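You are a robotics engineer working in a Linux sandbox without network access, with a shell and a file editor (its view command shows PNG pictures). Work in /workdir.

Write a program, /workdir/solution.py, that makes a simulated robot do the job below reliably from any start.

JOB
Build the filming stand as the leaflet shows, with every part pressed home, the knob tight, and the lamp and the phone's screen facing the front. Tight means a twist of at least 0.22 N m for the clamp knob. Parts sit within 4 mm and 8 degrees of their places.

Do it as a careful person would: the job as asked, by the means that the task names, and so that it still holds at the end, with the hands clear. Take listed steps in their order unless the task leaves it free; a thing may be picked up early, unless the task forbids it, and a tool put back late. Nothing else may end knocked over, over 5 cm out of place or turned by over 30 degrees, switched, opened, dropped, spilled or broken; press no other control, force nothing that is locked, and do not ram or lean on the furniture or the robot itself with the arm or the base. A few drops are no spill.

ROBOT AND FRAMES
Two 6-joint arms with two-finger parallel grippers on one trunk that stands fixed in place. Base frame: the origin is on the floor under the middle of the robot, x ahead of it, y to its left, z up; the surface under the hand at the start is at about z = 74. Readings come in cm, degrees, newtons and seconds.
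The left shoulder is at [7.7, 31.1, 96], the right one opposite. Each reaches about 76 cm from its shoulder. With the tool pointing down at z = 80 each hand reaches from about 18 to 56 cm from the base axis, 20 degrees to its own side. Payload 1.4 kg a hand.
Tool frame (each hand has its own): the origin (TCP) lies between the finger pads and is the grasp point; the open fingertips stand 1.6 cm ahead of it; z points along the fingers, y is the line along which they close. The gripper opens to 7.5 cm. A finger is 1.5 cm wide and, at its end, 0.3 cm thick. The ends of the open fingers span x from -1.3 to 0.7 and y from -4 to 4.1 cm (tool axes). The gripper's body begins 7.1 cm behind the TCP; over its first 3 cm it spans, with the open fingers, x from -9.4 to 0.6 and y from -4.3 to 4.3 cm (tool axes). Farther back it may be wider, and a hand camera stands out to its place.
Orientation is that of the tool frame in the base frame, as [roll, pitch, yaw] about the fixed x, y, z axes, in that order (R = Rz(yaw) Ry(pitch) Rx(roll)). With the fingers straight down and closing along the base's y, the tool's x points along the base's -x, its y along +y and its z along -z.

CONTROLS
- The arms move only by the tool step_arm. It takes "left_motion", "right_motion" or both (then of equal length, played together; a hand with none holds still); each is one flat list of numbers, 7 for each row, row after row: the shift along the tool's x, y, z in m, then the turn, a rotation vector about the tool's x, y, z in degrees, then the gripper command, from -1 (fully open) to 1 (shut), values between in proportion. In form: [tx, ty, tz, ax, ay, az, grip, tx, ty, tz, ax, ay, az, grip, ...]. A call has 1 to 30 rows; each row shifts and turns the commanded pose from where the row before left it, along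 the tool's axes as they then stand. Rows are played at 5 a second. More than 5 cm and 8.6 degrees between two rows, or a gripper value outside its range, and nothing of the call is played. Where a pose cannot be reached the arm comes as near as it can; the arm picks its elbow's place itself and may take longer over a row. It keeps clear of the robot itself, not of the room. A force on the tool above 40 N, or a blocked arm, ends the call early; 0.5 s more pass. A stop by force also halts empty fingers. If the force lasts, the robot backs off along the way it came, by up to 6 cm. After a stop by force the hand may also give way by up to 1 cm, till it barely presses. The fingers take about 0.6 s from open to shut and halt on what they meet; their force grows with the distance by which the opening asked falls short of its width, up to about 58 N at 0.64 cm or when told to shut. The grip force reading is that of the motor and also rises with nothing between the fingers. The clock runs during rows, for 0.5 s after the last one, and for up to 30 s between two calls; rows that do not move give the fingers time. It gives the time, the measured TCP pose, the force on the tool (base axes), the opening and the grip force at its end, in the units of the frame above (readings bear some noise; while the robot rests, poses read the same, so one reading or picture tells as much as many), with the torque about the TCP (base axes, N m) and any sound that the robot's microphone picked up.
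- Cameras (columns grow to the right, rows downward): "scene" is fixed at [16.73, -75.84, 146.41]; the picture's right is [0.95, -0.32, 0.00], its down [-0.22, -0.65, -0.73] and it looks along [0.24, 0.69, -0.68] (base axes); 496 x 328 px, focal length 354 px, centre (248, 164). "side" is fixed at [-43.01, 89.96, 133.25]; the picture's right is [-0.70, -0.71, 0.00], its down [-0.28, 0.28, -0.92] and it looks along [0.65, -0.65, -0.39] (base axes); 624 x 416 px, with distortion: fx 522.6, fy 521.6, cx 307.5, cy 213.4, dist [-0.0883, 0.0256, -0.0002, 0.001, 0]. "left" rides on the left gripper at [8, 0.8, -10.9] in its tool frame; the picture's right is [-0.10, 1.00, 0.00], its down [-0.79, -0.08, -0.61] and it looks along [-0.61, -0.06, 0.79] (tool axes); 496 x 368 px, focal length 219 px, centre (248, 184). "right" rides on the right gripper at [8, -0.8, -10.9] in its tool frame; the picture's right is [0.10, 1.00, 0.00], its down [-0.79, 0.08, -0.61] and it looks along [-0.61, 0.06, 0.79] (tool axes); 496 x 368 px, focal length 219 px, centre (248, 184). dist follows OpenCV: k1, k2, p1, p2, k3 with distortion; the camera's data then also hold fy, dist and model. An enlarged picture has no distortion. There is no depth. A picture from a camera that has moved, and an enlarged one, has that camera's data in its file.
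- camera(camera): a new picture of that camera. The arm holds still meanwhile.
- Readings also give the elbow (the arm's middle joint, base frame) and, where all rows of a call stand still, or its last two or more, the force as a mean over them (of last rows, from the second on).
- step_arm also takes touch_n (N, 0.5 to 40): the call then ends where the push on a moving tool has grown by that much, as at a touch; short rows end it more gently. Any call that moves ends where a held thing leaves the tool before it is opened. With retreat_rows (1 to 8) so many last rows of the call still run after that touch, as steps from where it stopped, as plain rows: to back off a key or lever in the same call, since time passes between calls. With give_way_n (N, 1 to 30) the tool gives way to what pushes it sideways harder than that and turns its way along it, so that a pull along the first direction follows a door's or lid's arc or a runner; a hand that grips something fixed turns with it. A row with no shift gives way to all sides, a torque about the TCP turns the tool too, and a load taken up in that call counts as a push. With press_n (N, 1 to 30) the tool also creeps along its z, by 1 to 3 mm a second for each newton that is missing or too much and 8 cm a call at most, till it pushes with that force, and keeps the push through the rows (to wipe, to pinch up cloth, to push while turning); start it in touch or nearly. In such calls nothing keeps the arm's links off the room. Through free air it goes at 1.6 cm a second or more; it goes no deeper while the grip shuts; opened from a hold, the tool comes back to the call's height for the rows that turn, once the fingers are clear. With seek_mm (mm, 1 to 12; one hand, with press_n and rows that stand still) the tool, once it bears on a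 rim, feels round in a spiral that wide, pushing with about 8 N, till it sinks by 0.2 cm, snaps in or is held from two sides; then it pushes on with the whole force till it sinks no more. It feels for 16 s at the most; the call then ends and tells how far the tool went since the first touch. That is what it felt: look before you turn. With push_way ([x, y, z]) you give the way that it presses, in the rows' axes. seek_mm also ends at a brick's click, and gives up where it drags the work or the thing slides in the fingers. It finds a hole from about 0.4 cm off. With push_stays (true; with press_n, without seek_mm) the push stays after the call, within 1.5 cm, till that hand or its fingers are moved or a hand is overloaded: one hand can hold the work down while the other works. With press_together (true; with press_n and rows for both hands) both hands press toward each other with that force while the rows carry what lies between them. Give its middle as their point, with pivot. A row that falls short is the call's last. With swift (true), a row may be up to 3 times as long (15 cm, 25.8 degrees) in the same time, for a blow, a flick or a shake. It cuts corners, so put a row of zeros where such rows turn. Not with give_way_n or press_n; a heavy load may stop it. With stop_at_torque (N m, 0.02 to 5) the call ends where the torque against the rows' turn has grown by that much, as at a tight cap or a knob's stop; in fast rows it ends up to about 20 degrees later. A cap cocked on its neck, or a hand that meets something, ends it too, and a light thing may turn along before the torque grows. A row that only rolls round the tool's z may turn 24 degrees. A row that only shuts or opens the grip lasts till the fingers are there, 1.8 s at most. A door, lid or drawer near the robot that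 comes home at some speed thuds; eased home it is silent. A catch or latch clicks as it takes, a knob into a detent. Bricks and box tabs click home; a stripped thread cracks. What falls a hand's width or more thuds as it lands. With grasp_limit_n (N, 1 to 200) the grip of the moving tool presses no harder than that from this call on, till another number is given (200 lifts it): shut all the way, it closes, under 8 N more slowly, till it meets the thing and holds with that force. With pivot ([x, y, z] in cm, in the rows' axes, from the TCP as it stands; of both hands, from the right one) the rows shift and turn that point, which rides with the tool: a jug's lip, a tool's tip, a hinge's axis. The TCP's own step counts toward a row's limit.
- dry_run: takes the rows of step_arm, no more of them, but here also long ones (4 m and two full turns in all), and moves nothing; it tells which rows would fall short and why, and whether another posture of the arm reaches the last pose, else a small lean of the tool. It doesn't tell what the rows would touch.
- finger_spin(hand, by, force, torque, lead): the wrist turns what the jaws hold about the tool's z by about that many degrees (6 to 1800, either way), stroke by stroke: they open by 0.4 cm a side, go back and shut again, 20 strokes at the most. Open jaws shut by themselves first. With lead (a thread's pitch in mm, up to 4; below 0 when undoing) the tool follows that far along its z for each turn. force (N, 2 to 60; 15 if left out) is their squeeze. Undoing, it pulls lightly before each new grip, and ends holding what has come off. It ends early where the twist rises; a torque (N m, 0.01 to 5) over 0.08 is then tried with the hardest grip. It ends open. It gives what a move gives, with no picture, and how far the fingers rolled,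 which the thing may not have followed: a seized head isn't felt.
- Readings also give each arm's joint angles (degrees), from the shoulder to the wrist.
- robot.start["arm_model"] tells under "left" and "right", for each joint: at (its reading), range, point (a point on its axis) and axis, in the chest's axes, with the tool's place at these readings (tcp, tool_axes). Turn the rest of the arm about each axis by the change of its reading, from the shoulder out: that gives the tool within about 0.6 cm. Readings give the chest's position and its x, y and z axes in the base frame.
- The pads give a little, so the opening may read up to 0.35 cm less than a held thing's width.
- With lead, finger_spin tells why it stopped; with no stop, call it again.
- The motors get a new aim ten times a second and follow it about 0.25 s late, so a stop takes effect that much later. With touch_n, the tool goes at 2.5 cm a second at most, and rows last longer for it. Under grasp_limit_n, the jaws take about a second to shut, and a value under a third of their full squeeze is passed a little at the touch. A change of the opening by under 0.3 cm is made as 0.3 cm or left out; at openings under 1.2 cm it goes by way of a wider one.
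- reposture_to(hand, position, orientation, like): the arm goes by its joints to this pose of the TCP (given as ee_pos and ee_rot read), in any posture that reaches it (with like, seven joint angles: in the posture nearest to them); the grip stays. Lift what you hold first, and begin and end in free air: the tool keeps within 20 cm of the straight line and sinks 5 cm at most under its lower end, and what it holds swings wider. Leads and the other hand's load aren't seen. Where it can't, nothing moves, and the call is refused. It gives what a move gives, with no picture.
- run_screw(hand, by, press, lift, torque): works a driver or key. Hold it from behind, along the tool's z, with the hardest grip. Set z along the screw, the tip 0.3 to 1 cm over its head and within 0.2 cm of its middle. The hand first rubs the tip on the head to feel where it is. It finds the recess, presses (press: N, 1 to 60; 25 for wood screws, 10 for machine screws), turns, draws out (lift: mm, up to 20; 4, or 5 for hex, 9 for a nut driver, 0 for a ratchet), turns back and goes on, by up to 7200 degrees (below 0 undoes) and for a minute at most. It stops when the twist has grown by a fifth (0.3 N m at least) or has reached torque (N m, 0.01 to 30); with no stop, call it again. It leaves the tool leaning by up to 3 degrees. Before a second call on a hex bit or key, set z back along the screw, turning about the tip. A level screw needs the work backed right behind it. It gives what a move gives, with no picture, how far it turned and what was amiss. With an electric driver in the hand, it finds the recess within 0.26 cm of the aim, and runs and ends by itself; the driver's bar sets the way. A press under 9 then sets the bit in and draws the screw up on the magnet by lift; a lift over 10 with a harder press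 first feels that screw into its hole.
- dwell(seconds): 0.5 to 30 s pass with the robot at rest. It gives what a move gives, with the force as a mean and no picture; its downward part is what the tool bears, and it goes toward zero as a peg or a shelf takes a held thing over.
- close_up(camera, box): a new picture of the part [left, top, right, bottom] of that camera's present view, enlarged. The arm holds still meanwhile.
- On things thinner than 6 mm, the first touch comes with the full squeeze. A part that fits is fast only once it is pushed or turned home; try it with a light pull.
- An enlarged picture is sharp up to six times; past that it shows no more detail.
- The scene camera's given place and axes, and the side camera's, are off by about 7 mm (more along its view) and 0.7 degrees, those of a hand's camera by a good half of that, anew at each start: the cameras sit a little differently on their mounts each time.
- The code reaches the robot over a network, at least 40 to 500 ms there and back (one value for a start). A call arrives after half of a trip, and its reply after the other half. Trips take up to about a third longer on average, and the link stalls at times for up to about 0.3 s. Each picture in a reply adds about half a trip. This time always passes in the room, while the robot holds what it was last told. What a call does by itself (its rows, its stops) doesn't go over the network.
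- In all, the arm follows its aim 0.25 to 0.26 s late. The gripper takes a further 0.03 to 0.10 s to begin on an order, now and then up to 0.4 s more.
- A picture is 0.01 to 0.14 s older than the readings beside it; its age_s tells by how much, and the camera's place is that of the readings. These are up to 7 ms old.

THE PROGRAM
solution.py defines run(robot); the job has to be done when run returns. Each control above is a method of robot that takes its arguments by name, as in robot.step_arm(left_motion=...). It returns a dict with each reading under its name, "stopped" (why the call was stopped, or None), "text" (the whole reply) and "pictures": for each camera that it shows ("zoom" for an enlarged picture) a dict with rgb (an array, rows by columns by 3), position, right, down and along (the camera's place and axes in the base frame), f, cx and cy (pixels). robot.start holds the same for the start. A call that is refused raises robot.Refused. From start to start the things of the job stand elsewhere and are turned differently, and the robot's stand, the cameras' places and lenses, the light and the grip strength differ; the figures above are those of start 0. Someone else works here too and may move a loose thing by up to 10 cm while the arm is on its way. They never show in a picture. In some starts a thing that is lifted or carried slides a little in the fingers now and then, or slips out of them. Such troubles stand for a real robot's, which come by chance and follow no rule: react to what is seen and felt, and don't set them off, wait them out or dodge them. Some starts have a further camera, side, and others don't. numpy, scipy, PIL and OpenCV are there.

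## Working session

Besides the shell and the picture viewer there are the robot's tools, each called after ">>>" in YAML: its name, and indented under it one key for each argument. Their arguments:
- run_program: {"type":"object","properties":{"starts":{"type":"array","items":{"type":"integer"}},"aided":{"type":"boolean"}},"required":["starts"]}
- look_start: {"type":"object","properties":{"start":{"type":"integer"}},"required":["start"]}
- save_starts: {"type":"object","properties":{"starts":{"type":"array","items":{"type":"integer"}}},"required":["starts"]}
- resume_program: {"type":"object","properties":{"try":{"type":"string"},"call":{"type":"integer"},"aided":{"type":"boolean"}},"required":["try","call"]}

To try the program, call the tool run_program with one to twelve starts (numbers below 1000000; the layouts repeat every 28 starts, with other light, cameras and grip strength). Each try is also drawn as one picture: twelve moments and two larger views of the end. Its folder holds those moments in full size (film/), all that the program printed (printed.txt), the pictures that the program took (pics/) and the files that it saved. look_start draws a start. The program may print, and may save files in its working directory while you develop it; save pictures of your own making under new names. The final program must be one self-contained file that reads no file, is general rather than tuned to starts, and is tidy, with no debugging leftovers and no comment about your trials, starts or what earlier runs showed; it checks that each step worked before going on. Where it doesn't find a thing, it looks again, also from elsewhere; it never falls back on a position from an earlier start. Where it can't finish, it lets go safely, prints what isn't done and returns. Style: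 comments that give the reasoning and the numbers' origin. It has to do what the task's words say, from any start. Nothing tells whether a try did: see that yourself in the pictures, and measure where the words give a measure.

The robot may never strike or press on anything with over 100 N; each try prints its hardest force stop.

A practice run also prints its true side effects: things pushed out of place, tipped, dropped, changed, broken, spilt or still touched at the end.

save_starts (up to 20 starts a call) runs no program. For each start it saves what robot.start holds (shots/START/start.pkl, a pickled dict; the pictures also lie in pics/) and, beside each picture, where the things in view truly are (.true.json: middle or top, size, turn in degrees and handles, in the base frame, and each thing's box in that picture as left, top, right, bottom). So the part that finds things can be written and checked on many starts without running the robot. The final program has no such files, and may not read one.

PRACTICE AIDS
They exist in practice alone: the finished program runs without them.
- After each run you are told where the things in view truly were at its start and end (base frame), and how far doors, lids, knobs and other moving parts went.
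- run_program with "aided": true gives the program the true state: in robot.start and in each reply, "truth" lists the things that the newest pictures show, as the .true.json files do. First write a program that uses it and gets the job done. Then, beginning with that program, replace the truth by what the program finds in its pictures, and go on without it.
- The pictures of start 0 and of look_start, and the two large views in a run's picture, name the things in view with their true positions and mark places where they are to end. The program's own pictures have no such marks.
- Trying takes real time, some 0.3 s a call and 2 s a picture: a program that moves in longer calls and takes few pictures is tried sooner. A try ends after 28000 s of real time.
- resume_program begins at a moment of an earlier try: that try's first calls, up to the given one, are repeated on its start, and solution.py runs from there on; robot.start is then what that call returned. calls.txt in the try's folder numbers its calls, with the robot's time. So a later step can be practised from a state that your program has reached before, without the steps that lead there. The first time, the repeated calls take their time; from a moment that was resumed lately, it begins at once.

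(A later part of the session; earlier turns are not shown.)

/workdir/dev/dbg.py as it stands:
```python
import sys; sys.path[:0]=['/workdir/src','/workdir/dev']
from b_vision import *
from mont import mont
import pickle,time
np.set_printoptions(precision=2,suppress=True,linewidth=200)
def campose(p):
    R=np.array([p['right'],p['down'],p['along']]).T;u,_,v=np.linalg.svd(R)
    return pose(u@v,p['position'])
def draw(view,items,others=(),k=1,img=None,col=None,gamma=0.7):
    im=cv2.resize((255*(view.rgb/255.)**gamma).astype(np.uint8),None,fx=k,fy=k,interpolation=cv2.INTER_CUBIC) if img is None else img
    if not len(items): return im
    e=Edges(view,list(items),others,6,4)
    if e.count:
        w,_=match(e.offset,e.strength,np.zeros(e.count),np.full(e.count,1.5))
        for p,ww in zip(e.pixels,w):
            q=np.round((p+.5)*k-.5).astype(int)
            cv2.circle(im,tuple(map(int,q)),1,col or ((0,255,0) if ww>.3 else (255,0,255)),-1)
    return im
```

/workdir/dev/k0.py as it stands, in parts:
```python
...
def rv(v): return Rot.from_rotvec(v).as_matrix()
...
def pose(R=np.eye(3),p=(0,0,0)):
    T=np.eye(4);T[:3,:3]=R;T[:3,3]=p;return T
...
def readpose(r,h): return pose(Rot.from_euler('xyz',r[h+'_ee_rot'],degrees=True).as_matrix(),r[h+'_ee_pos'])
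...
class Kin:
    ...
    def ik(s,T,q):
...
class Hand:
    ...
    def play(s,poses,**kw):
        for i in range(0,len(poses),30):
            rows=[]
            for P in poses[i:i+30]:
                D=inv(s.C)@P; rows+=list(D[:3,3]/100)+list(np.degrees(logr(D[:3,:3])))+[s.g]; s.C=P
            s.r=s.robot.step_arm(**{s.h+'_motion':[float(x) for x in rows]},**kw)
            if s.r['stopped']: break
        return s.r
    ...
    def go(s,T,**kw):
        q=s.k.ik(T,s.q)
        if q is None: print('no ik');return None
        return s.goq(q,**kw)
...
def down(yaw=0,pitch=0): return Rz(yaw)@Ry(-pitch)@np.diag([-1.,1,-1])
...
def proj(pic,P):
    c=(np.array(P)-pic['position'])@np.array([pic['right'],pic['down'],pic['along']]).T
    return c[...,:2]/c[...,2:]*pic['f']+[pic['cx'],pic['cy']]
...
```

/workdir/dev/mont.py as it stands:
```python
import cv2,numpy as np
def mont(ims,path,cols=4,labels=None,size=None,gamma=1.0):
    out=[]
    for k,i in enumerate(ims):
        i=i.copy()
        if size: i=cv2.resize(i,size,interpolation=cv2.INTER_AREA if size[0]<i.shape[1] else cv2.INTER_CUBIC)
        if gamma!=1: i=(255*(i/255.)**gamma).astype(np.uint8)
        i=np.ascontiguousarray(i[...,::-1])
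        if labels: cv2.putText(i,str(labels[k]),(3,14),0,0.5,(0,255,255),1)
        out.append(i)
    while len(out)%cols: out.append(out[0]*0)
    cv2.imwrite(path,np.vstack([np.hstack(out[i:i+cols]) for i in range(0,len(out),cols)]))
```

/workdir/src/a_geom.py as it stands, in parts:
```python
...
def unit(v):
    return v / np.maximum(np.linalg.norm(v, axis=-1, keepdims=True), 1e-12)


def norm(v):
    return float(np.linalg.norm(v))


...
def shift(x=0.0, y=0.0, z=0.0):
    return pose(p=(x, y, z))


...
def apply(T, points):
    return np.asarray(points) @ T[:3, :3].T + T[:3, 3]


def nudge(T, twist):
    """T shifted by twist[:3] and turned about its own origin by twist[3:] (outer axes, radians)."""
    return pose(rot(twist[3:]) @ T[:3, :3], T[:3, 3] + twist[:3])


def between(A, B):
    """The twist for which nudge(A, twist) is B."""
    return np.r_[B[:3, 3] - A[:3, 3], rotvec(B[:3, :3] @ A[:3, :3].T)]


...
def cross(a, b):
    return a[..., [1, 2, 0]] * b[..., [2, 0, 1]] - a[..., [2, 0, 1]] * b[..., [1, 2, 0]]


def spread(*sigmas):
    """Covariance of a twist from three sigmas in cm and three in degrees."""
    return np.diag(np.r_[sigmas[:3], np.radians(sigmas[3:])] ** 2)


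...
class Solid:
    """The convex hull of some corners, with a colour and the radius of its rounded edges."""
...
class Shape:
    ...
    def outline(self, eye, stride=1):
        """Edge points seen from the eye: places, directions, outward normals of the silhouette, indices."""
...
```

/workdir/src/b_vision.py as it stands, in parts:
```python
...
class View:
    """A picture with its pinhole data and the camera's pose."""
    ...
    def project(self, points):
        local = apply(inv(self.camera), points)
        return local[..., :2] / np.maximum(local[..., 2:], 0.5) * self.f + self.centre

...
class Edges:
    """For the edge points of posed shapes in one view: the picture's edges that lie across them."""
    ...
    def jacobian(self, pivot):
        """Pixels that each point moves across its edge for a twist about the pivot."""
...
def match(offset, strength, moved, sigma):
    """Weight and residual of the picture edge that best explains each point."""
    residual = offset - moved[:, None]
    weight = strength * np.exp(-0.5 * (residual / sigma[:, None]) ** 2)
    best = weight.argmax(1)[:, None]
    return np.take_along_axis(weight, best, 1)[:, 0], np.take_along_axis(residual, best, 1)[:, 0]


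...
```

View /workdir/v/a.png

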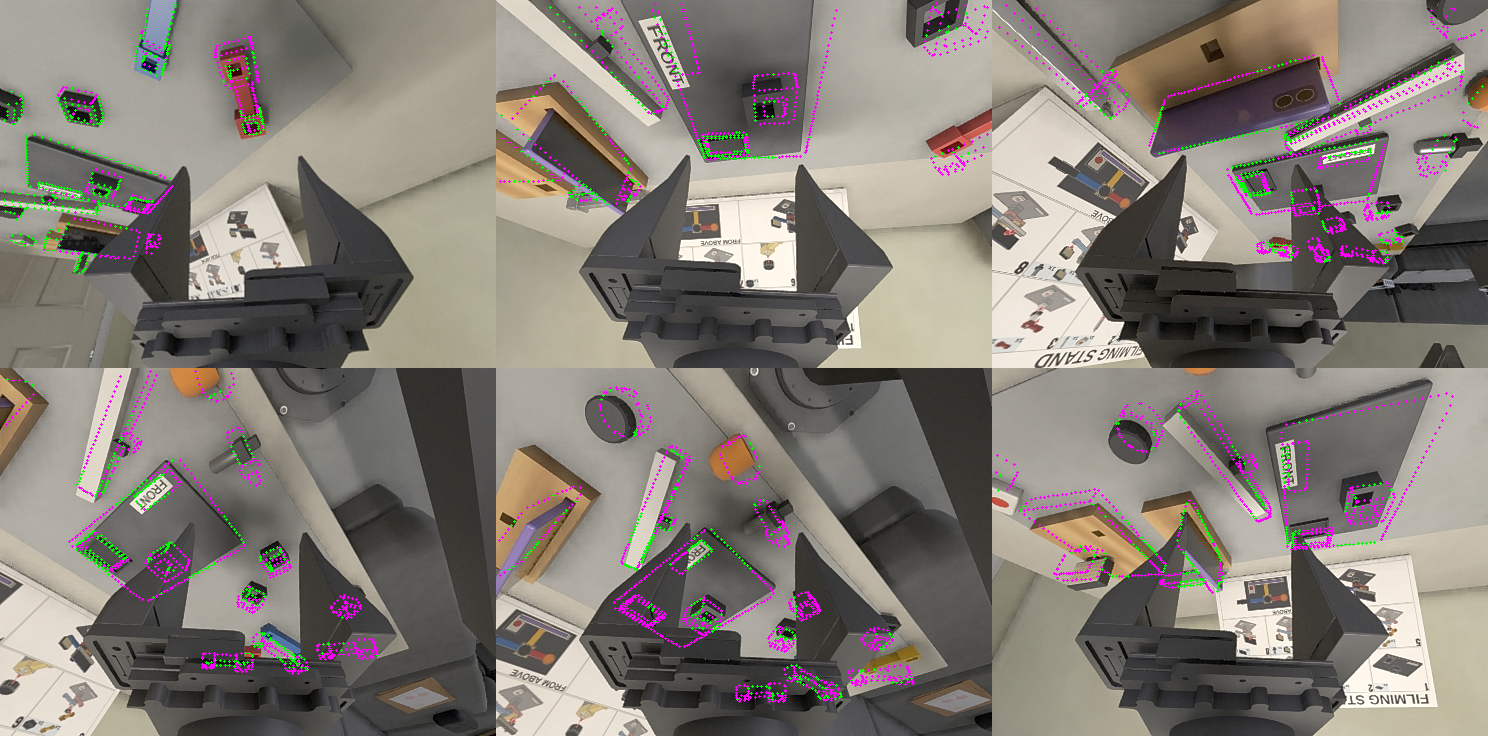

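```bash
cd /workdir; cat > solution.py <<'E'
import sys; sys.path.insert(0,'/workdir/dev')
from k0 import *
def run(robot):
    H=Hand(robot,'right'); log=[]
    sc=robot.start['pictures']['scene']
    def snap(tag):
        c=(H.T@[0,0,-9,1])[:3];uv=proj(sc,c)
        z=robot.close_up(camera='scene',box=[int(uv[0]-90),int(uv[1]-60),int(uv[0]+90),int(uv[1]+60)])['pictures']['zoom']
        log.append((tag,H.T,H.r['right_width'],z,H.q))
    p=np.array([48,-22,92.]);d=p-sc['position'];d/=np.linalg.norm(d)
    for tag,ax in (('y',1),('x',0)):
      for sg in (1,-1):
        done=False
        for a in range(0,360,10):
            R0=Rot.align_vectors([sg*d],[np.eye(3)[ax]])[0].as_matrix()
            R=rv(d*np.radians(a))@R0
            if R[2,2]>-0.3 or (R@[8,0,-11])[2]<-3: continue
            T=pose(R,p)
            if H.k.ik(T,H.q) is not None:
                H.g=-1;H.go(T,still=3);snap(tag);H.g=1;H.play([H.C]*5);snap(tag);done=True;break
        print(tag,sg,done)
    H.go(pose(down(0,0),[25,-50,92]),still=3)
    for g in (-1,-.5,0,.5,1):
        H.g=g;H.play([H.C]*6)
        for b in (None,[165,140,330,263]):
            p=robot.camera(camera='right')['pictures']['right'] if b is None else robot.close_up(camera='right',box=b)['pictures']['zoom']
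            log.append(('hand',H.T,H.r['right_width'],p,H.q))
    pickle.dump(log,open('log.pkl','wb'))
E
```

```text
(no output)
```

>>> run_program:
  starts: [6]
  aided: true

```text
start 6: the program ran to its end; ended at 38 s after 28 calls; force stops 0; side effects: none; picture: runs/007_start6/film.png
truly, at the start (base frame, cm): stand base middle [57.1, 3.6, 76.3], turned -13.0 degrees; spacer sleeve middle [52.2, 21.5, 75.5], turned 87.0 degrees; short stand arm middle [62.6, 22.3, 75.6], turned 5.0 degrees; spacer sleeve middle [34.6, 42.6, 75.5], turned -110.0 degrees; long stand arm middle [49.7, 37.0, 75.6], turned -36.0 degrees; spacer sleeve middle [50.8, 47.7, 75.5], turned 152.0 degrees; medium stand arm middle [38.2, 3.5, 75.6], turned -164.0 degrees; phone middle [56.6, -8.7, 78.6], turned -179.0 degrees; shutter remote middle [34.7, -37.0, 74.8], turned -105.0 degrees; square column middle [44.4, -16.7, 75.9], turned 2.0 degrees; clamp knob middle [43.1, -9.7, 75.6], turned -164.0 degrees; microphone middle [38.3, -21.9, 75.7], turned -58.0 degrees; foam windscreen middle [36.1, -26.3, 76.1], turned 78.0 degrees; video lamp middle [60.3, -34.8, 75.6], turned -21.0 degrees; phone cradle middle [56.6, -12.5, 77.1], turned 1.0 degrees; work board middle [50.4, 7.3, 74.3], turned -89.0 degrees
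truly, at the end (base frame, cm): stand base middle [57.1, 3.6, 76.3], turned -13.0 degrees; spacer sleeve middle [52.2, 21.5, 75.5], turned 87.0 degrees; short stand arm middle [62.6, 22.3, 75.6], turned 5.0 degrees; spacer sleeve middle [34.6, 42.6, 75.5], turned -110.0 degrees; long stand arm middle [49.7, 37.0, 75.6], turned -36.0 degrees; spacer sleeve middle [50.8, 47.7, 75.5], turned 152.0 degrees; medium stand arm middle [38.2, 3.5, 75.6], turned -164.0 degrees; phone middle [56.6, -8.7, 78.6], turned -179.0 degrees; shutter remote middle [34.7, -37.0, 74.8], turned -105.0 degrees; square column middle [44.4, -16.7, 75.9], turned 2.0 degrees; clamp knob middle [43.1, -9.7, 75.6], turned -164.0 degrees; microphone middle [38.3, -21.9, 75.7], turned -58.0 degrees; foam windscreen middle [36.1, -26.3, 76.1], turned 78.0 degrees; video lamp middle [60.3, -34.8, 75.6], turned -21.0 degrees; phone cradle middle [56.6, -12.5, 77.1], turned 1.0 degrees; work board middle [50.4, 7.3, 74.3], turned -89.0 degrees
y 1 True
y -1 False
x 1 True
x -1 True
```

```bash
cd /workdir; cat > /tmp/a.py <<'E'
from dbg import *
L=pickle.load(open('runs/007_start6/log.pkl','rb'))
ims=[]
for tag,T,w,p,q in L:
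    print(tag,w,q)
    if tag=='hand': continue
    v=View(p,campose(p));im=cv2.resize((255*(p['rgb']/255.)**.5).astype(np.uint8),None,fx=1.3,fy=1.3,interpolation=cv2.INTER_CUBIC)
    for a in range(-10,11,2):
        for z in range(-24,3,2):
            u=v.project(apply(T,[a,0,z] if tag=='y' else [0,a,z]))*1.3
            cv2.circle(im,tuple(int(x) for x in u),2 if a==0 or z%10==0 else 1,(255,0,0) if a==0 or z==0 else (0,255,0),-1)
    ims.append(im)
mont(ims,'v/a.png',3)
mont([p['rgb'] for tag,T,w,p,q in L if tag=='hand' and (w>7 or w<1 or 3<w<4)],'v/b.png',2,size=(992,736),gamma=.5)
E
./py /tmp/a.py
```

```text
y 7.5 [ 25.2  12.6 142.5 -43.4 117.  -40.9]
y 0.0 [ 25.2  12.6 142.6 -43.8 117.2 -41. ]
x 7.5 [ 15.4   6.1 145.  -39.7 112.   45.6]
x 0.0 [ 15.3   6.1 145.  -39.7 112.   45.6]
x 7.49 [  30.9   18.9  128.9   -7.1  135.8 -108.6]
x 0.0 [  30.9   18.9  128.7   -6.7  135.9 -108.7]
hand 7.48 [-40.   10.5 109.   62.   90.7 -40.7]
hand 7.48 [-40.   10.5 109.   62.   90.7 -40.7]
hand 5.58 [-40.2  10.5 109.   62.   90.4 -40.7]
hand 5.58 [-40.2  10.5 109.   62.   90.4 -40.7]
hand 3.78 [-40.2  10.4 108.9  62.   90.5 -40.7]
hand 3.78 [-40.2  10.4 108.9  62.   90.5 -40.7]
hand 1.88 [-40.2  10.4 108.9  62.   90.5 -40.7]
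hand 1.88 [-40.2  10.4 108.9  62.   90.5 -40.7]
hand 0.0 [-40.2  10.4 108.9  62.   90.5 -40.7]
hand 0.0 [-40.2  10.4 108.9  62.   90.5 -40.7]
```

View /workdir/v/a.png

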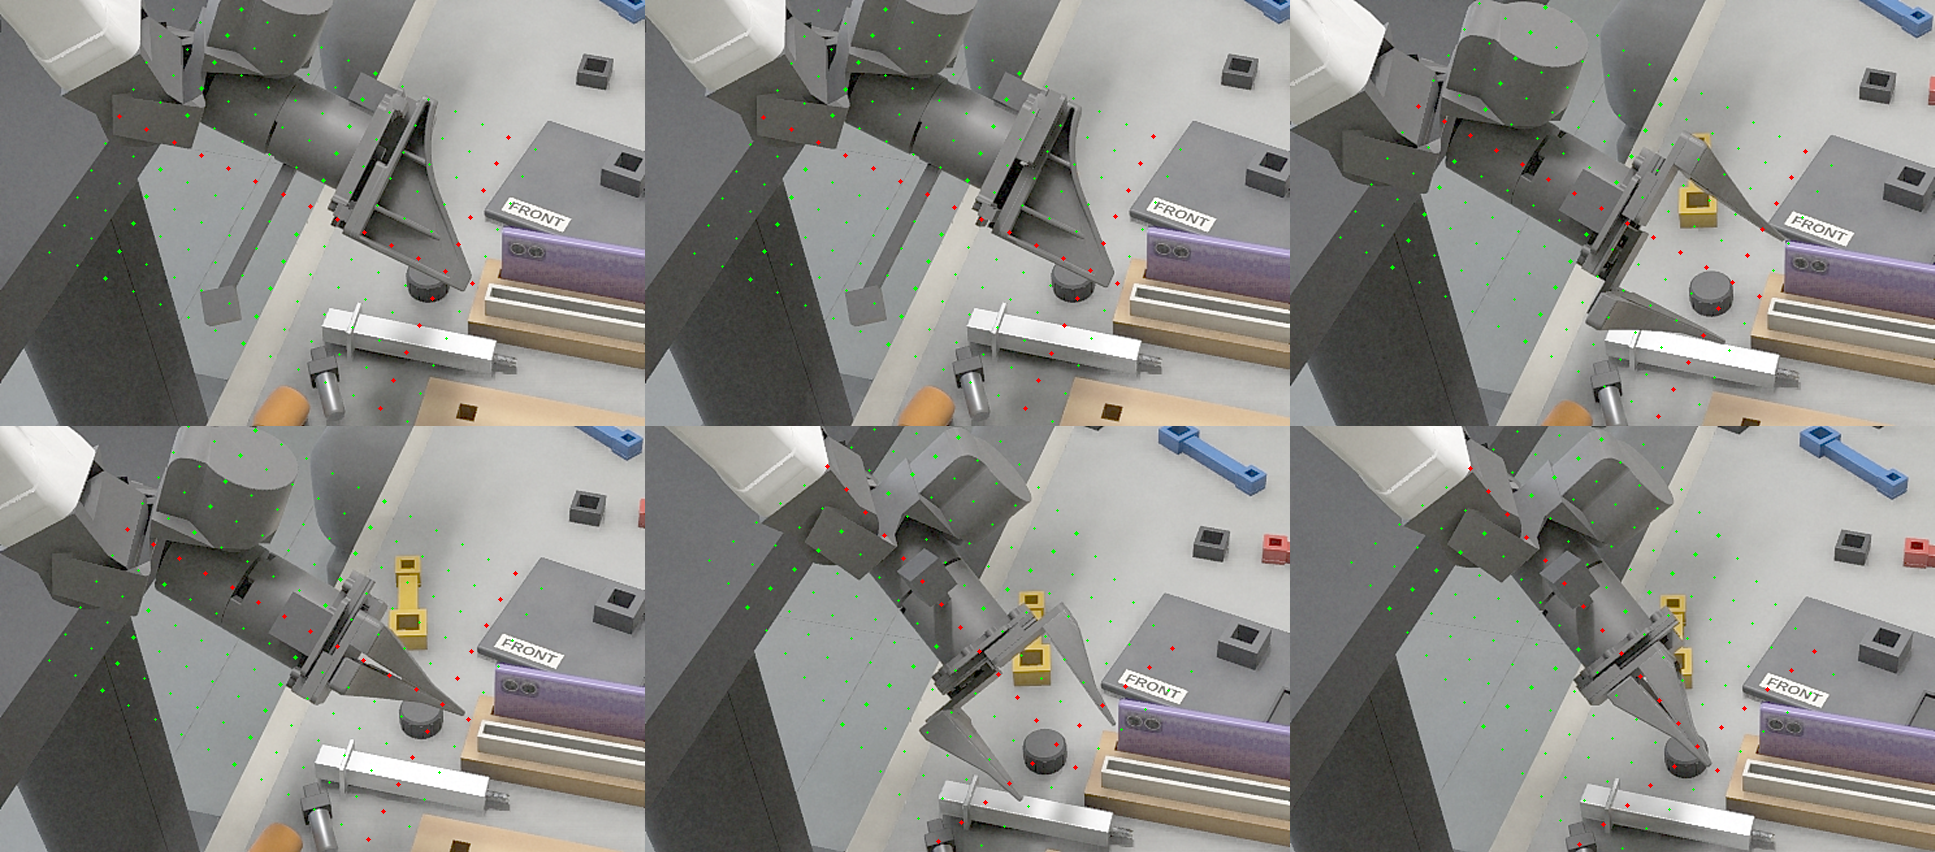

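View /workdir/v/b.png

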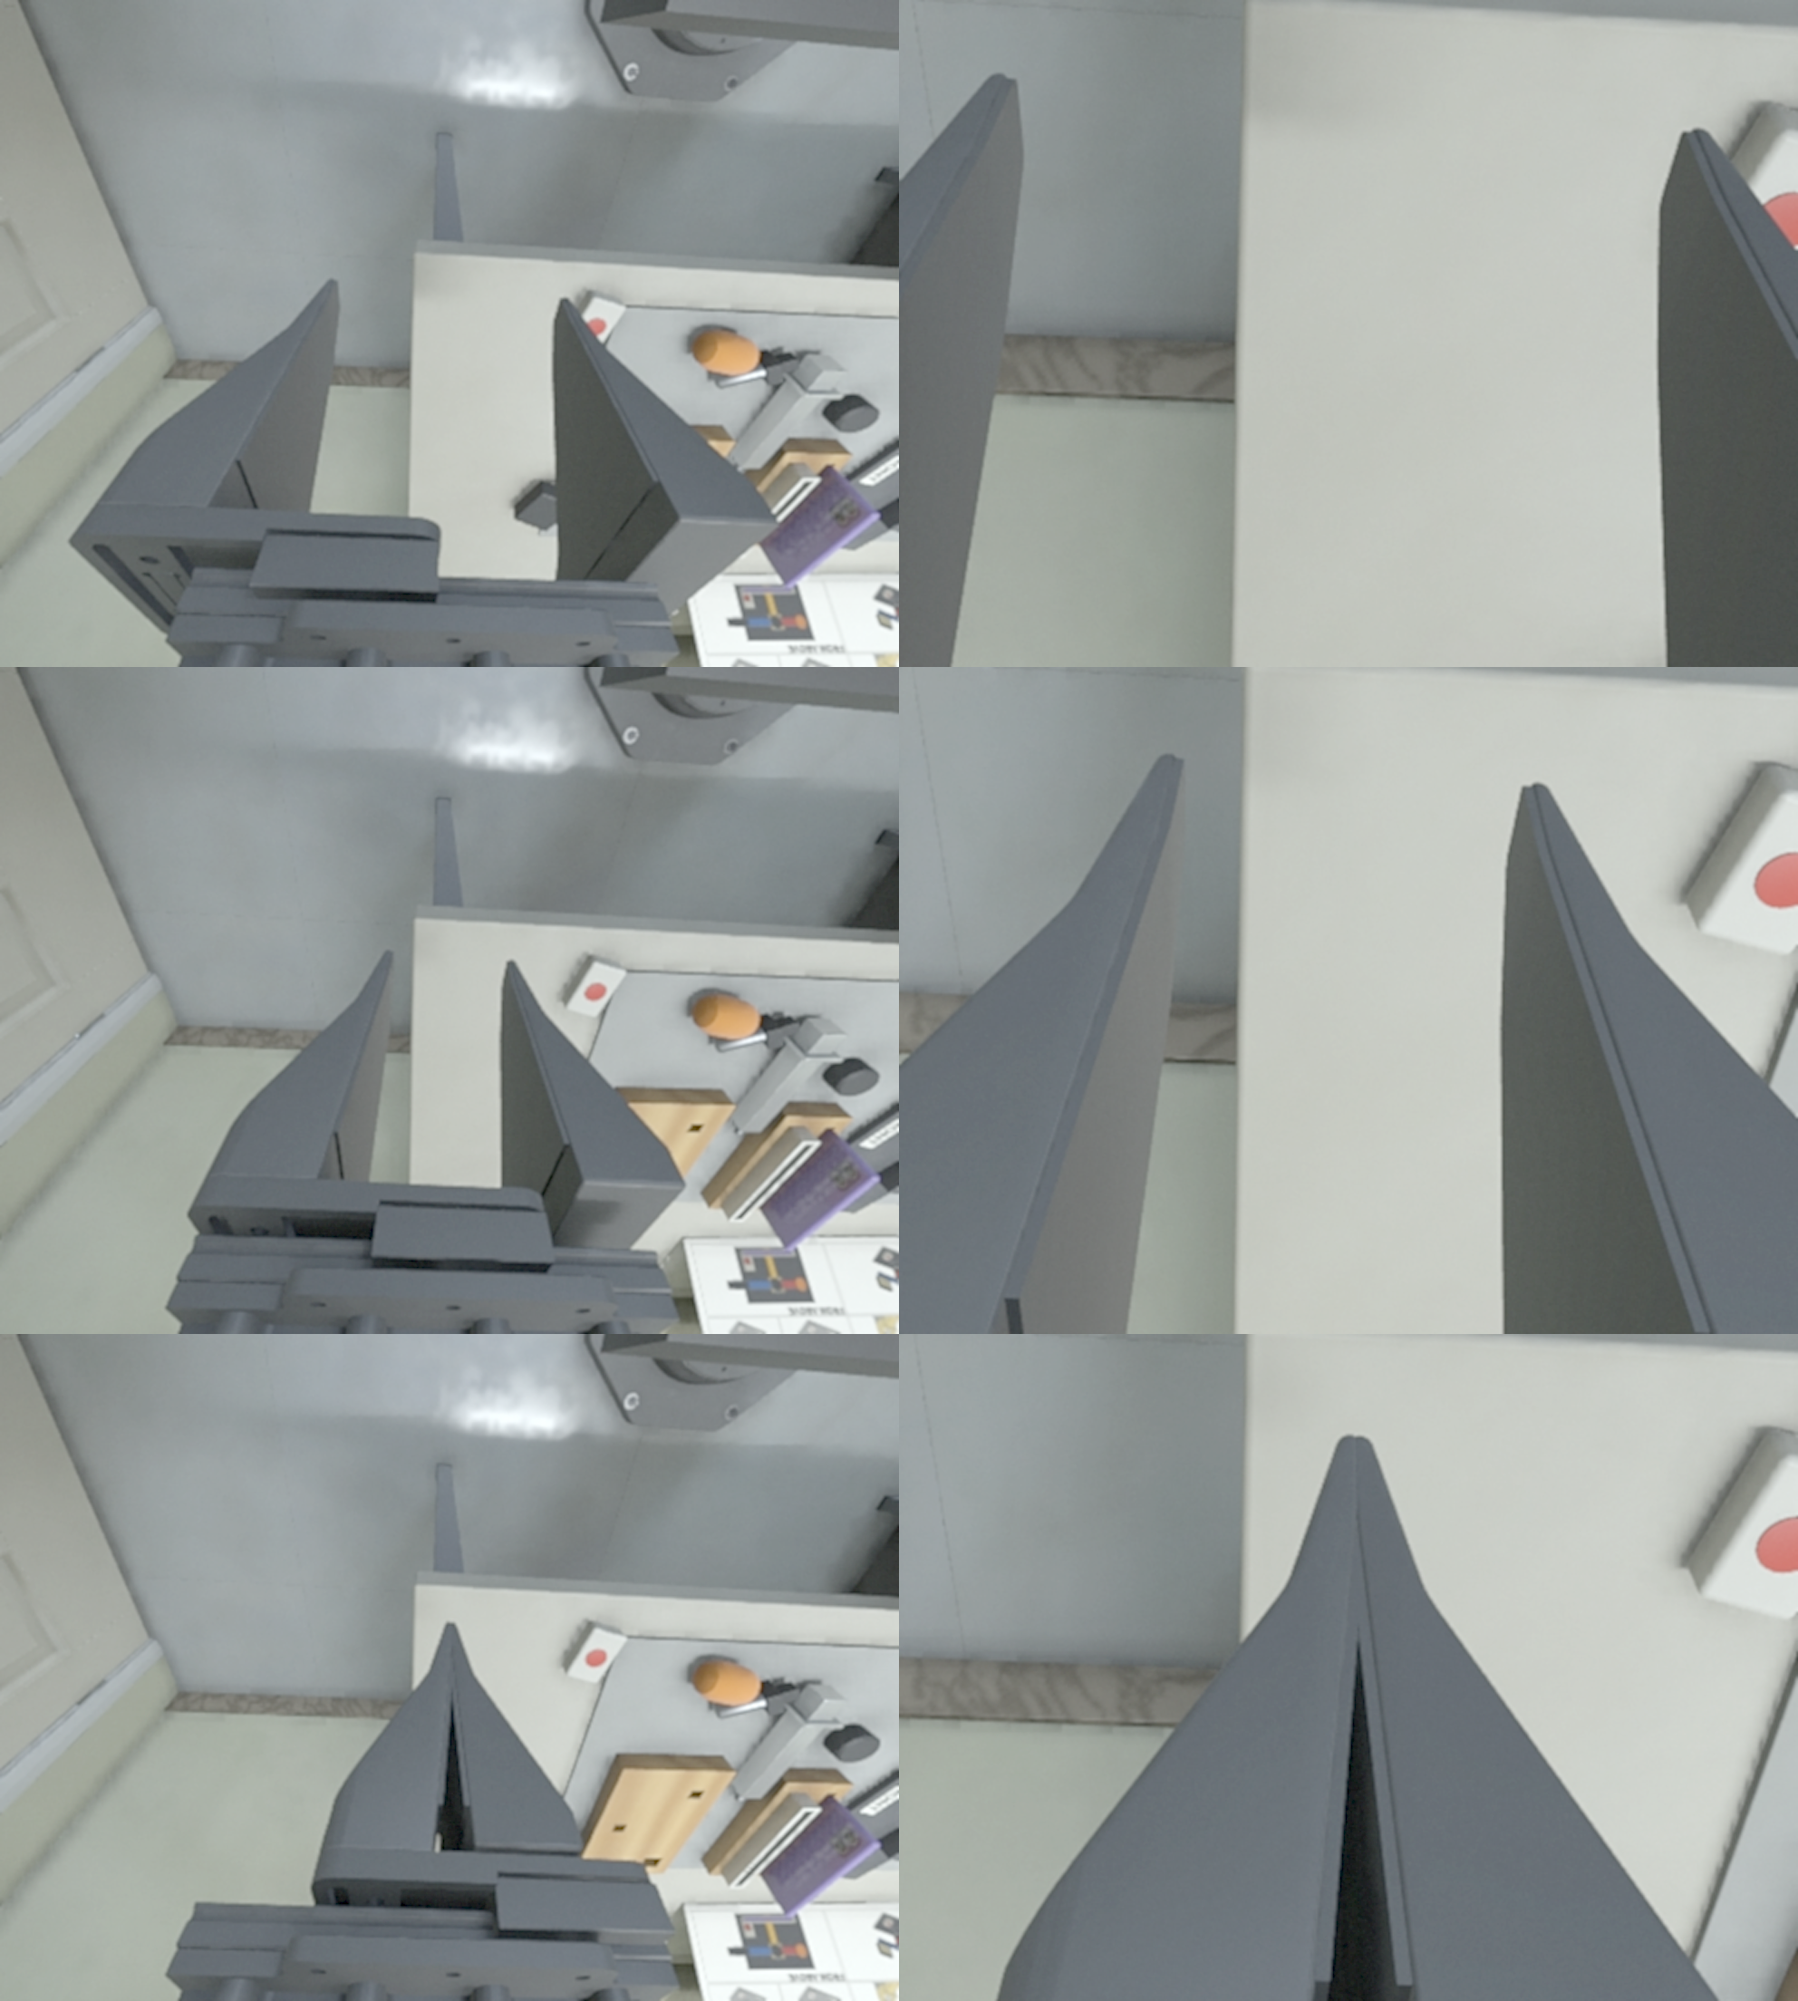

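```bash
cd /workdir; cat > dev/dimfit.py <<'E'
from dbg import *
from scipy.spatial import cKDTree
def camintool(h):
    s=1 if h=='left' else -1
    a=unit(np.array([-.61,-.06*s,.79]));r=np.array([-.1*s,1,0]);r=unit(r-a*(a@r))
    return pose(np.array([r,np.cross(a,r),a]).T,[8,.8*s,-10.9])
def dimfit(build,p,obs,free=None,iters=6,sig=(4,3,2,1.5,1.2,1.2),psig=0.15,step=0.12,verbose=True):
    """obs: list of dict(views=[(view,arg)],T,T0,cov,others). build(p,arg)->solids"""
    p=dict(p);free=list(free if free is not None else p);p0=dict(p)
    for it in range(iters):
        cache={}
        def shp(k,arg):
            if (k,arg) not in cache:
                q=dict(p)
                if k: q[k]+=0.004
                cache[k,arg]=Shape(build(q,arg),step)
            return cache[k,arg]
        n=len(free);H=np.eye(n)/psig**2;g=np.array([(p0[k]-p[k])/psig**2 for k in free]);back=[];ws=[];rs=[]
        for o in obs:
            T=o['T'];A=[];B=[];R=[];W=[]
            for v,arg in o['views']:
                e=Edges(v,[(shp(None,arg),T)],o.get('others',()),12,5)
                if e.count<5: continue
                w,r=match(e.offset,e.strength,np.zeros(e.count),np.full(e.count,sig[min(it,len(sig)-1)]))
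                if 'sel' in o: w=w*o['sel'](apply(inv(T),e.points))
                eye=apply(inv(T),v.camera[:3,3]);P=apply(inv(T),e.points);al=shp(None,arg).along[e.index];Bv=[]
                for k in free:
                    Q,D,_,_=shp(k,arg).outline(eye)
                    fe=lambda D:(D[:,:,None]*D[:,None,:]).reshape(-1,9)
                    j=cKDTree(np.c_[Q,fe(D)]).query(np.c_[P,fe(al)])[1]
                    d=Q[j]-P;d-=D[j]*(d*D[j]).sum(1)[:,None];d[np.linalg.norm(d,axis=1)>0.012]=0
                    Bv.append(((v.project(apply(T,P+d))-e.pixels)*e.normal).sum(1)/0.004)
                A.append(e.jacobian(T[:3,3]));B.append(np.array(Bv).T.reshape(e.count,n));R.append(r);W.append(w*min(1,60/e.count))
                ws.append(w.mean());rs.append(np.sqrt((w*np.minimum(r*r,100)).sum()/(w.sum()+1e-9)))
            if not A: back.append(None);continue
            A,B,R,W=np.vstack(A),np.vstack(B),np.concatenate(R),np.concatenate(W)/0.7**2
            Pr=np.linalg.inv(o['cov']);Haa=(A.T*W)@A+Pr;Hab=(A.T*W)@B;ga=(A.T*W)@R+Pr@between(T,o['T0'])
            Hi=np.linalg.inv(Haa);H+=(B.T*W)@B-Hab.T@Hi@Hab;g=g+(B.T*W)@R-Hab.T@Hi@ga;back.append((Hi,Hab,ga))
        d=np.linalg.solve(H,g) if n else np.zeros(0)
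        for k,x in zip(free,d): p[k]+=x
        for o,b in zip(obs,back):
            if b: o['T']=nudge(o['T'],b[0]@(b[2]-b[1]@d))
    if verbose:
        sd=np.sqrt(np.diag(np.linalg.inv(H))) if n else []
        print('  support %.2f rms %.2f'%(np.mean(ws),np.mean(rs)),' '.join(f"{k}={p[k]:.3f}({s*1000:.0f})" for k,s in zip(free,sd)))
    return p
E
cat > /tmp/a.py <<'E'
from dimfit import *
L=[x for x in pickle.load(open('runs/007_start6/log.pkl','rb')) if x[0]=='hand']
# triangulate hand-picked finger corners (display px of zoom pictures, open and shut/half)
C=camintool('right')
def ray(k,u,v,zoom=True):
    p=L[k][3];s=496/910
    return np.array([(u*s-p['cx'])/p['f'],(v*s-p['cy'])/p['f'],1.])
def tri(a,b,sep):
    # a (on -y side), b (on +y side) are sep apart along tool y
    y=C[:3,:3].T@Y
    t=np.linalg.lstsq(np.c_[-a,b],y*sep,rcond=None)
    return apply(C,a*t[0][0]),t[1]
print('tip +x',tri(ray(1,119,82),ray(1,794,135),7.48),tri(ray(5,287,95),ray(5,632,123),3.78))
print('tip -x',tri(ray(1,125,160),ray(1,770,212),7.48))
print('kink out',tri(ray(9,393,255),ray(5,175,237),-1.89),tri(ray(9,535,265),ray(5,743,282),1.89))
print('pad end',tri(ray(8,478,1828-1350),ray(0,665,486),3.74))
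print('base out',tri(ray(8,587,1868-1350),ray(0,786,526),3.74),'base in',tri(ray(8,483,1868-1350),ray(0,690,525),3.74))
print('bend out',tri(ray(8,580,1832-1350),ray(4,678,1160-675),1.89))
# tip separation over all starts
for s in range(0,28,2):
    d=pickle.load(open(f'shots/{s}/start.pkl','rb'))
    out=[]
    for h in('left','right'):
        p=d['pictures'][h]
        from k0 import readpose
        out.append(between(C if h=='right' else camintool(h),inv(readpose(d,h))@campose(p))*[1,1,1,57,57,57])
    if s<6: print(s,out)
ims=[pickle.load(open(f'shots/{s}/start.pkl','rb'))['pictures']['right']['rgb'][130:230,150:350] for s in range(16)]
mont(ims,'v/a.png',4,size=(400,200),gamma=.6)
E
./py /tmp/a.py
```

```text
tip +x (array([ 1.03, -3.81,  0.48]), array([0.])) (array([ 1.12, -1.98,  0.36]), array([0.]))
tip -x (array([ 0.01, -3.81,  0.47]), array([0.]))
kink out (array([ 1.43, -0.72, -2.65]), array([0.])) (array([ 1.36,  0.55, -2.55]), array([0.]))
pad end (array([ 1.2 ,  0.32, -6.44]), array([0.]))
base out (array([ 1.37,  2.21, -7.22]), array([0.])) base in (array([ 1.35,  0.34, -7.31]), array([0.]))
bend out (array([ 1.59,  2.15, -6.66]), array([0.]))
0 [array([-0.  , -0.03, -0.04, -0.04,  0.09, -0.11]), array([-0.07,  0.08, -0.11, -0.04,  0.03,  0.07])]
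2 [array([ 0.01,  0.05, -0.05,  0.03,  0.07, -0.12]), array([ 0.07, -0.04, -0.1 ,  0.02, -0.01,  0.01])]
4 [array([ 0.05, -0.1 , -0.08,  0.06,  0.03, -0.06]), array([-0.09,  0.02, -0.13, -0.01,  0.08,  0.06])]
```

View /workdir/v/a.png

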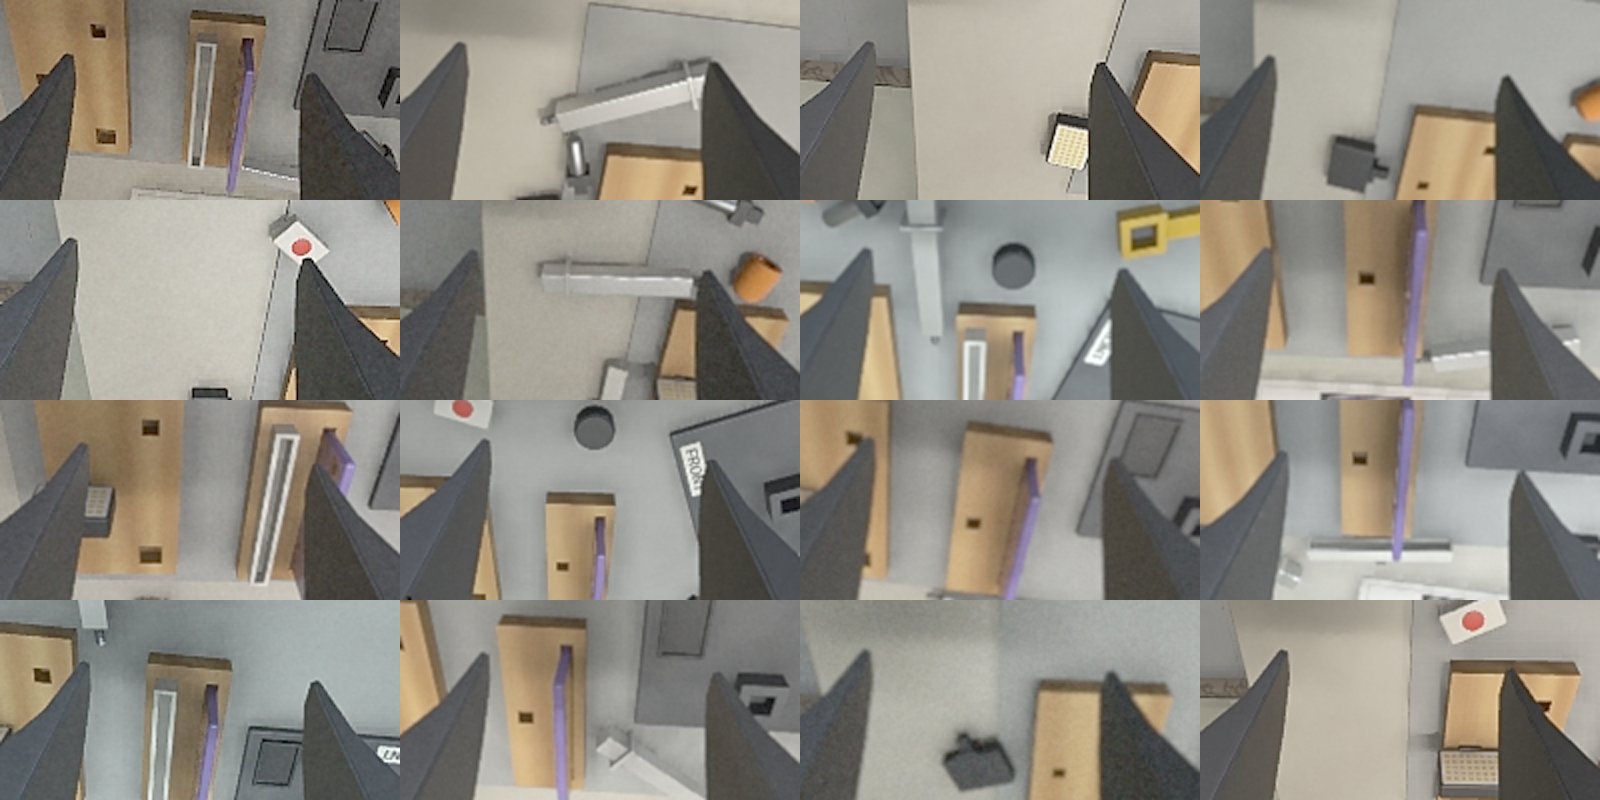

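```bash
cd /workdir; cat > /tmp/a.py <<'E'
from dimfit import *
def build(p,w):
    out=[]
    for s in(-1,1):
        def ring(z,x1,x0,t,xo=0):
            g=w/2+p['g0']+p['gs']*(1.6-z)/7
            return [(x1,s*g,z),(x0,s*g,z),(x1+xo,s*(w/2+t),z),(x0,s*(w/2+t*.8),z)]
        r0=ring(1.6,p['x0'],p['m0'],p['t0']);r1=ring(p['z1'],p['x1'],p['m1'],p['t1']);r2=ring(-5.3,p['x2'],p['m2'],p['t2'])
        out+=[Solid(r0+r1,'black'),Solid(r1+r2,'black')]
    return out
p=dict(g0=0.0,gs=0.3,x0=.45,m0=-.6,t0=.25,z1=-1.45,x1=.75,m1=-2.4,t1=.65,x2=.75,m2=-5.6,t2=2.1)
L=[x for x in pickle.load(open('runs/007_start6/log.pkl','rb')) if x[0]=='hand']
C=camintool('right');cov=spread(.6,.5,.7,.4,.4,.4)
sel=lambda P:(P[:,2]>-4.8)
o=dict(views=[(View(x[3],C),x[2]) for x in L[1::2]],T=shift(.6,0,-1.15),T0=np.eye(4),cov=cov,sel=sel)
for k in range(2): p=dimfit(build,p,[o],psig=.3,sig=(6,5,4,3,2,1.5))
print(between(np.eye(4),o['T'])*[1,1,1,57,57,57])
mont([draw(v,[(Shape(build(p,w)),o['T'])]) for v,w in o['views'][::2]],'v/a.png',3)
E=[]
for s in range(28):
    d=pickle.load(open(f'shots/{s}/start.pkl','rb'))
    for h in('left','right'):
        v=View(d['pictures'][h],camintool(h))
        f=fit([v],[(Shape(build(p,d[h+'_width'])),np.eye(4))],np.eye(4),cov)
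        E.append(np.r_[between(np.eye(4),f.T)*[1,1,1,57,57,57],f.support])
E=np.array(E);print(E[:14]);print('mean',E.mean(0),E[::2].mean(0),E[1::2].mean(0),'sd',E.std(0),E[:,6].min())
E
./py /tmp/a.py
```

```text
  support 0.58 rms 0.95 g0=-0.017(5) gs=0.251(10) x0=0.687(125) m0=-0.522(126) t0=0.277(8) z1=-1.356(39) x1=0.942(122) m1=-3.109(128) t1=0.629(10) x2=1.242(124) m2=-5.791(170) t2=2.103(18)
  support 0.58 rms 0.99 g0=-0.024(5) gs=0.226(11) x0=0.667(125) m0=-0.531(126) t0=0.269(8) z1=-1.348(38) x1=0.909(122) m1=-3.068(128) t1=0.630(9) x2=1.302(124) m2=-5.722(170) t2=2.049(18)
[ 0.44 -0.07 -1.13 -0.12  0.07 -0.55]
[[-0.15 -0.1  -0.15  0.32  0.91  0.36  0.47]
 [-0.12 -0.18 -0.73 -0.11  0.51 -0.28  0.48]
 [-0.36  0.02  0.18  0.78  0.89  0.44  0.42]
 [ 0.44 -0.29 -0.95  0.32  1.23 -0.31  0.5 ]
 [-0.09  0.08 -0.78  0.15  1.04  0.28  0.43]
 [-0.24 -0.36  0.17 -0.17  1.18  0.18  0.47]
 [ 0.21 -0.39 -0.12  0.06  0.86 -0.35  0.46]
 [-0.4  -0.22 -0.39 -0.13  0.77 -0.1   0.46]
 [-0.12  0.42 -0.04  0.48  0.9   0.4   0.35]
 [ 0.02 -0.21 -0.04  0.06  0.83 -0.06  0.46]
 [-0.46  0.45  0.07  0.46  0.55 -0.16  0.42]
 [-0.3  -0.17 -0.21  0.1   0.66 -0.    0.43]
 [-0.2  -0.2  -0.27  0.44  0.69  0.2   0.45]
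 [ 0.41 -0.08 -1.34  0.01  0.67 -0.41  0.44]]
mean [-0.08  0.   -0.31  0.08  0.74  0.02  0.45] [-0.02  0.05 -0.36  0.25  0.76  0.12  0.45] [-0.14 -0.05 -0.25 -0.1   0.71 -0.09  0.46] sd [0.33 0.28 0.4  0.3  0.29 0.25 0.03] 0.3462607322536531
```

View /workdir/v/a.png

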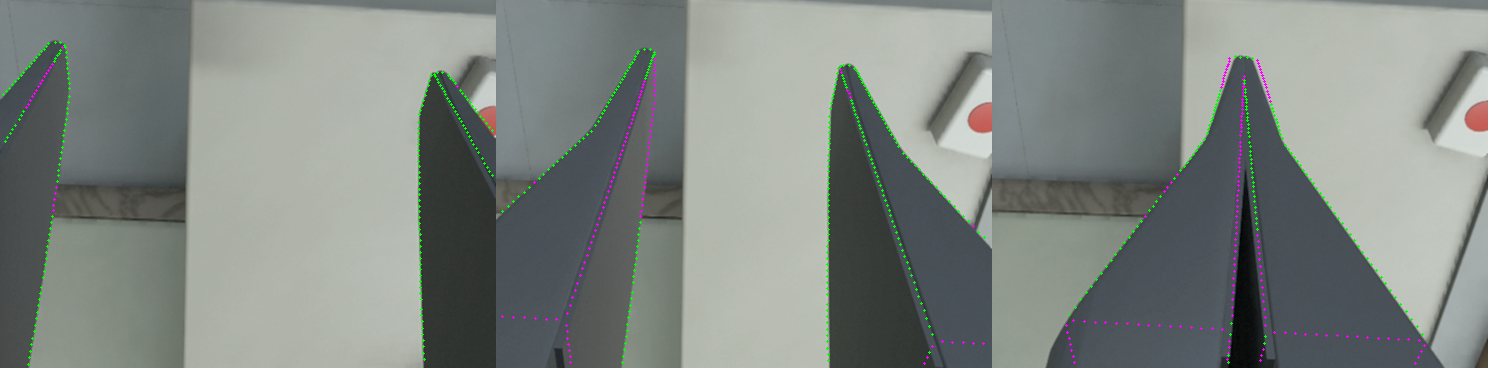

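```bash
cd /workdir; cat > /tmp/a.py <<'E'
from dimfit import *
def build(p,w):
    out=[]
    for s in(-1,1):
        def ring(z,x1,x0,t,xo=0):
            g=w/2+p['g0']+p['gs']*(p['z0']-z)/7
            return [(x1,s*g,z),(x0,s*g,z),(x1+xo,s*(w/2+t),z),(x0,s*(w/2+t*.8),z)]
        r0=ring(p['z0'],p['x0'],p['m0'],p['t0']);r1=ring(p['z1'],p['x1'],p['m1'],p['t1']);r2=ring(-5.6,p['x2'],p['m2'],p['t2'])
        out+=[Solid(r0+r1,'black'),Solid(r1+r2,'black')]
    return out
p=dict(z0=1.3,g0=-0.02,gs=0.23,x0=.6,m0=-.6,t0=.27,z1=-1.65,x1=.8,m1=-3.1,t1=.63,x2=1.1,m2=-5.8,t2=2.05)
L=[x for x in pickle.load(open('runs/007_start6/log.pkl','rb')) if x[0]=='hand']
C=camintool('right');cov=spread(.4,.3,.5,.3,.3,.3)
sel=lambda P:(P[:,2]>-4.8)
obs=[dict(views=[(View(x[3],C),x[2]) for x in L[1:9:2]],T=shift(.5,-.07,-.85),T0=np.eye(4),cov=cov,sel=sel)]
for s in range(28):
    d=pickle.load(open(f'shots/{s}/start.pkl','rb'))
    for h in('left','right'):
        v=View(d['pictures'][h],camintool(h));w=d[h+'_width']
        f=fit([v],[(Shape(build(p,w)),np.eye(4))],np.eye(4),cov)
        obs.append(dict(views=[(v,round(w,2))],T=f.T,T0=np.eye(4),cov=cov,sel=sel))
for k in range(2): p=dimfit(build,p,obs,psig=.3,sig=(3,2,1.5,1.5),iters=4)
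E=np.array([between(np.eye(4),o['T'])*[1,1,1,57,57,57] for o in obs]);print(E[0],E.mean(0),E.std(0))
E
./py /tmp/a.py
```

```text
  support 0.40 rms 0.52 z0=1.304(65) g0=-0.034(5) gs=0.324(14) x0=0.627(50) m0=-0.493(54) t0=0.290(8) z1=-1.303(70) x1=0.651(49) m1=-2.961(57) t1=0.737(9) x2=0.933(52) m2=-6.414(84) t2=2.238(31)
  support 0.40 rms 0.47 z0=1.327(65) g0=-0.037(5) gs=0.350(13) x0=0.621(50) m0=-0.494(54) t0=0.291(8) z1=-1.202(69) x1=0.598(49) m1=-2.926(57) t1=0.759(9) x2=0.800(52) m2=-6.577(84) t2=2.392(31)
[ 0.47 -0.06 -0.88  0.26  0.   -0.42] [-0.01 -0.01  0.01 -0.05 -0.   -0.06] [0.33 0.28 0.4  0.16 0.07 0.16]
```

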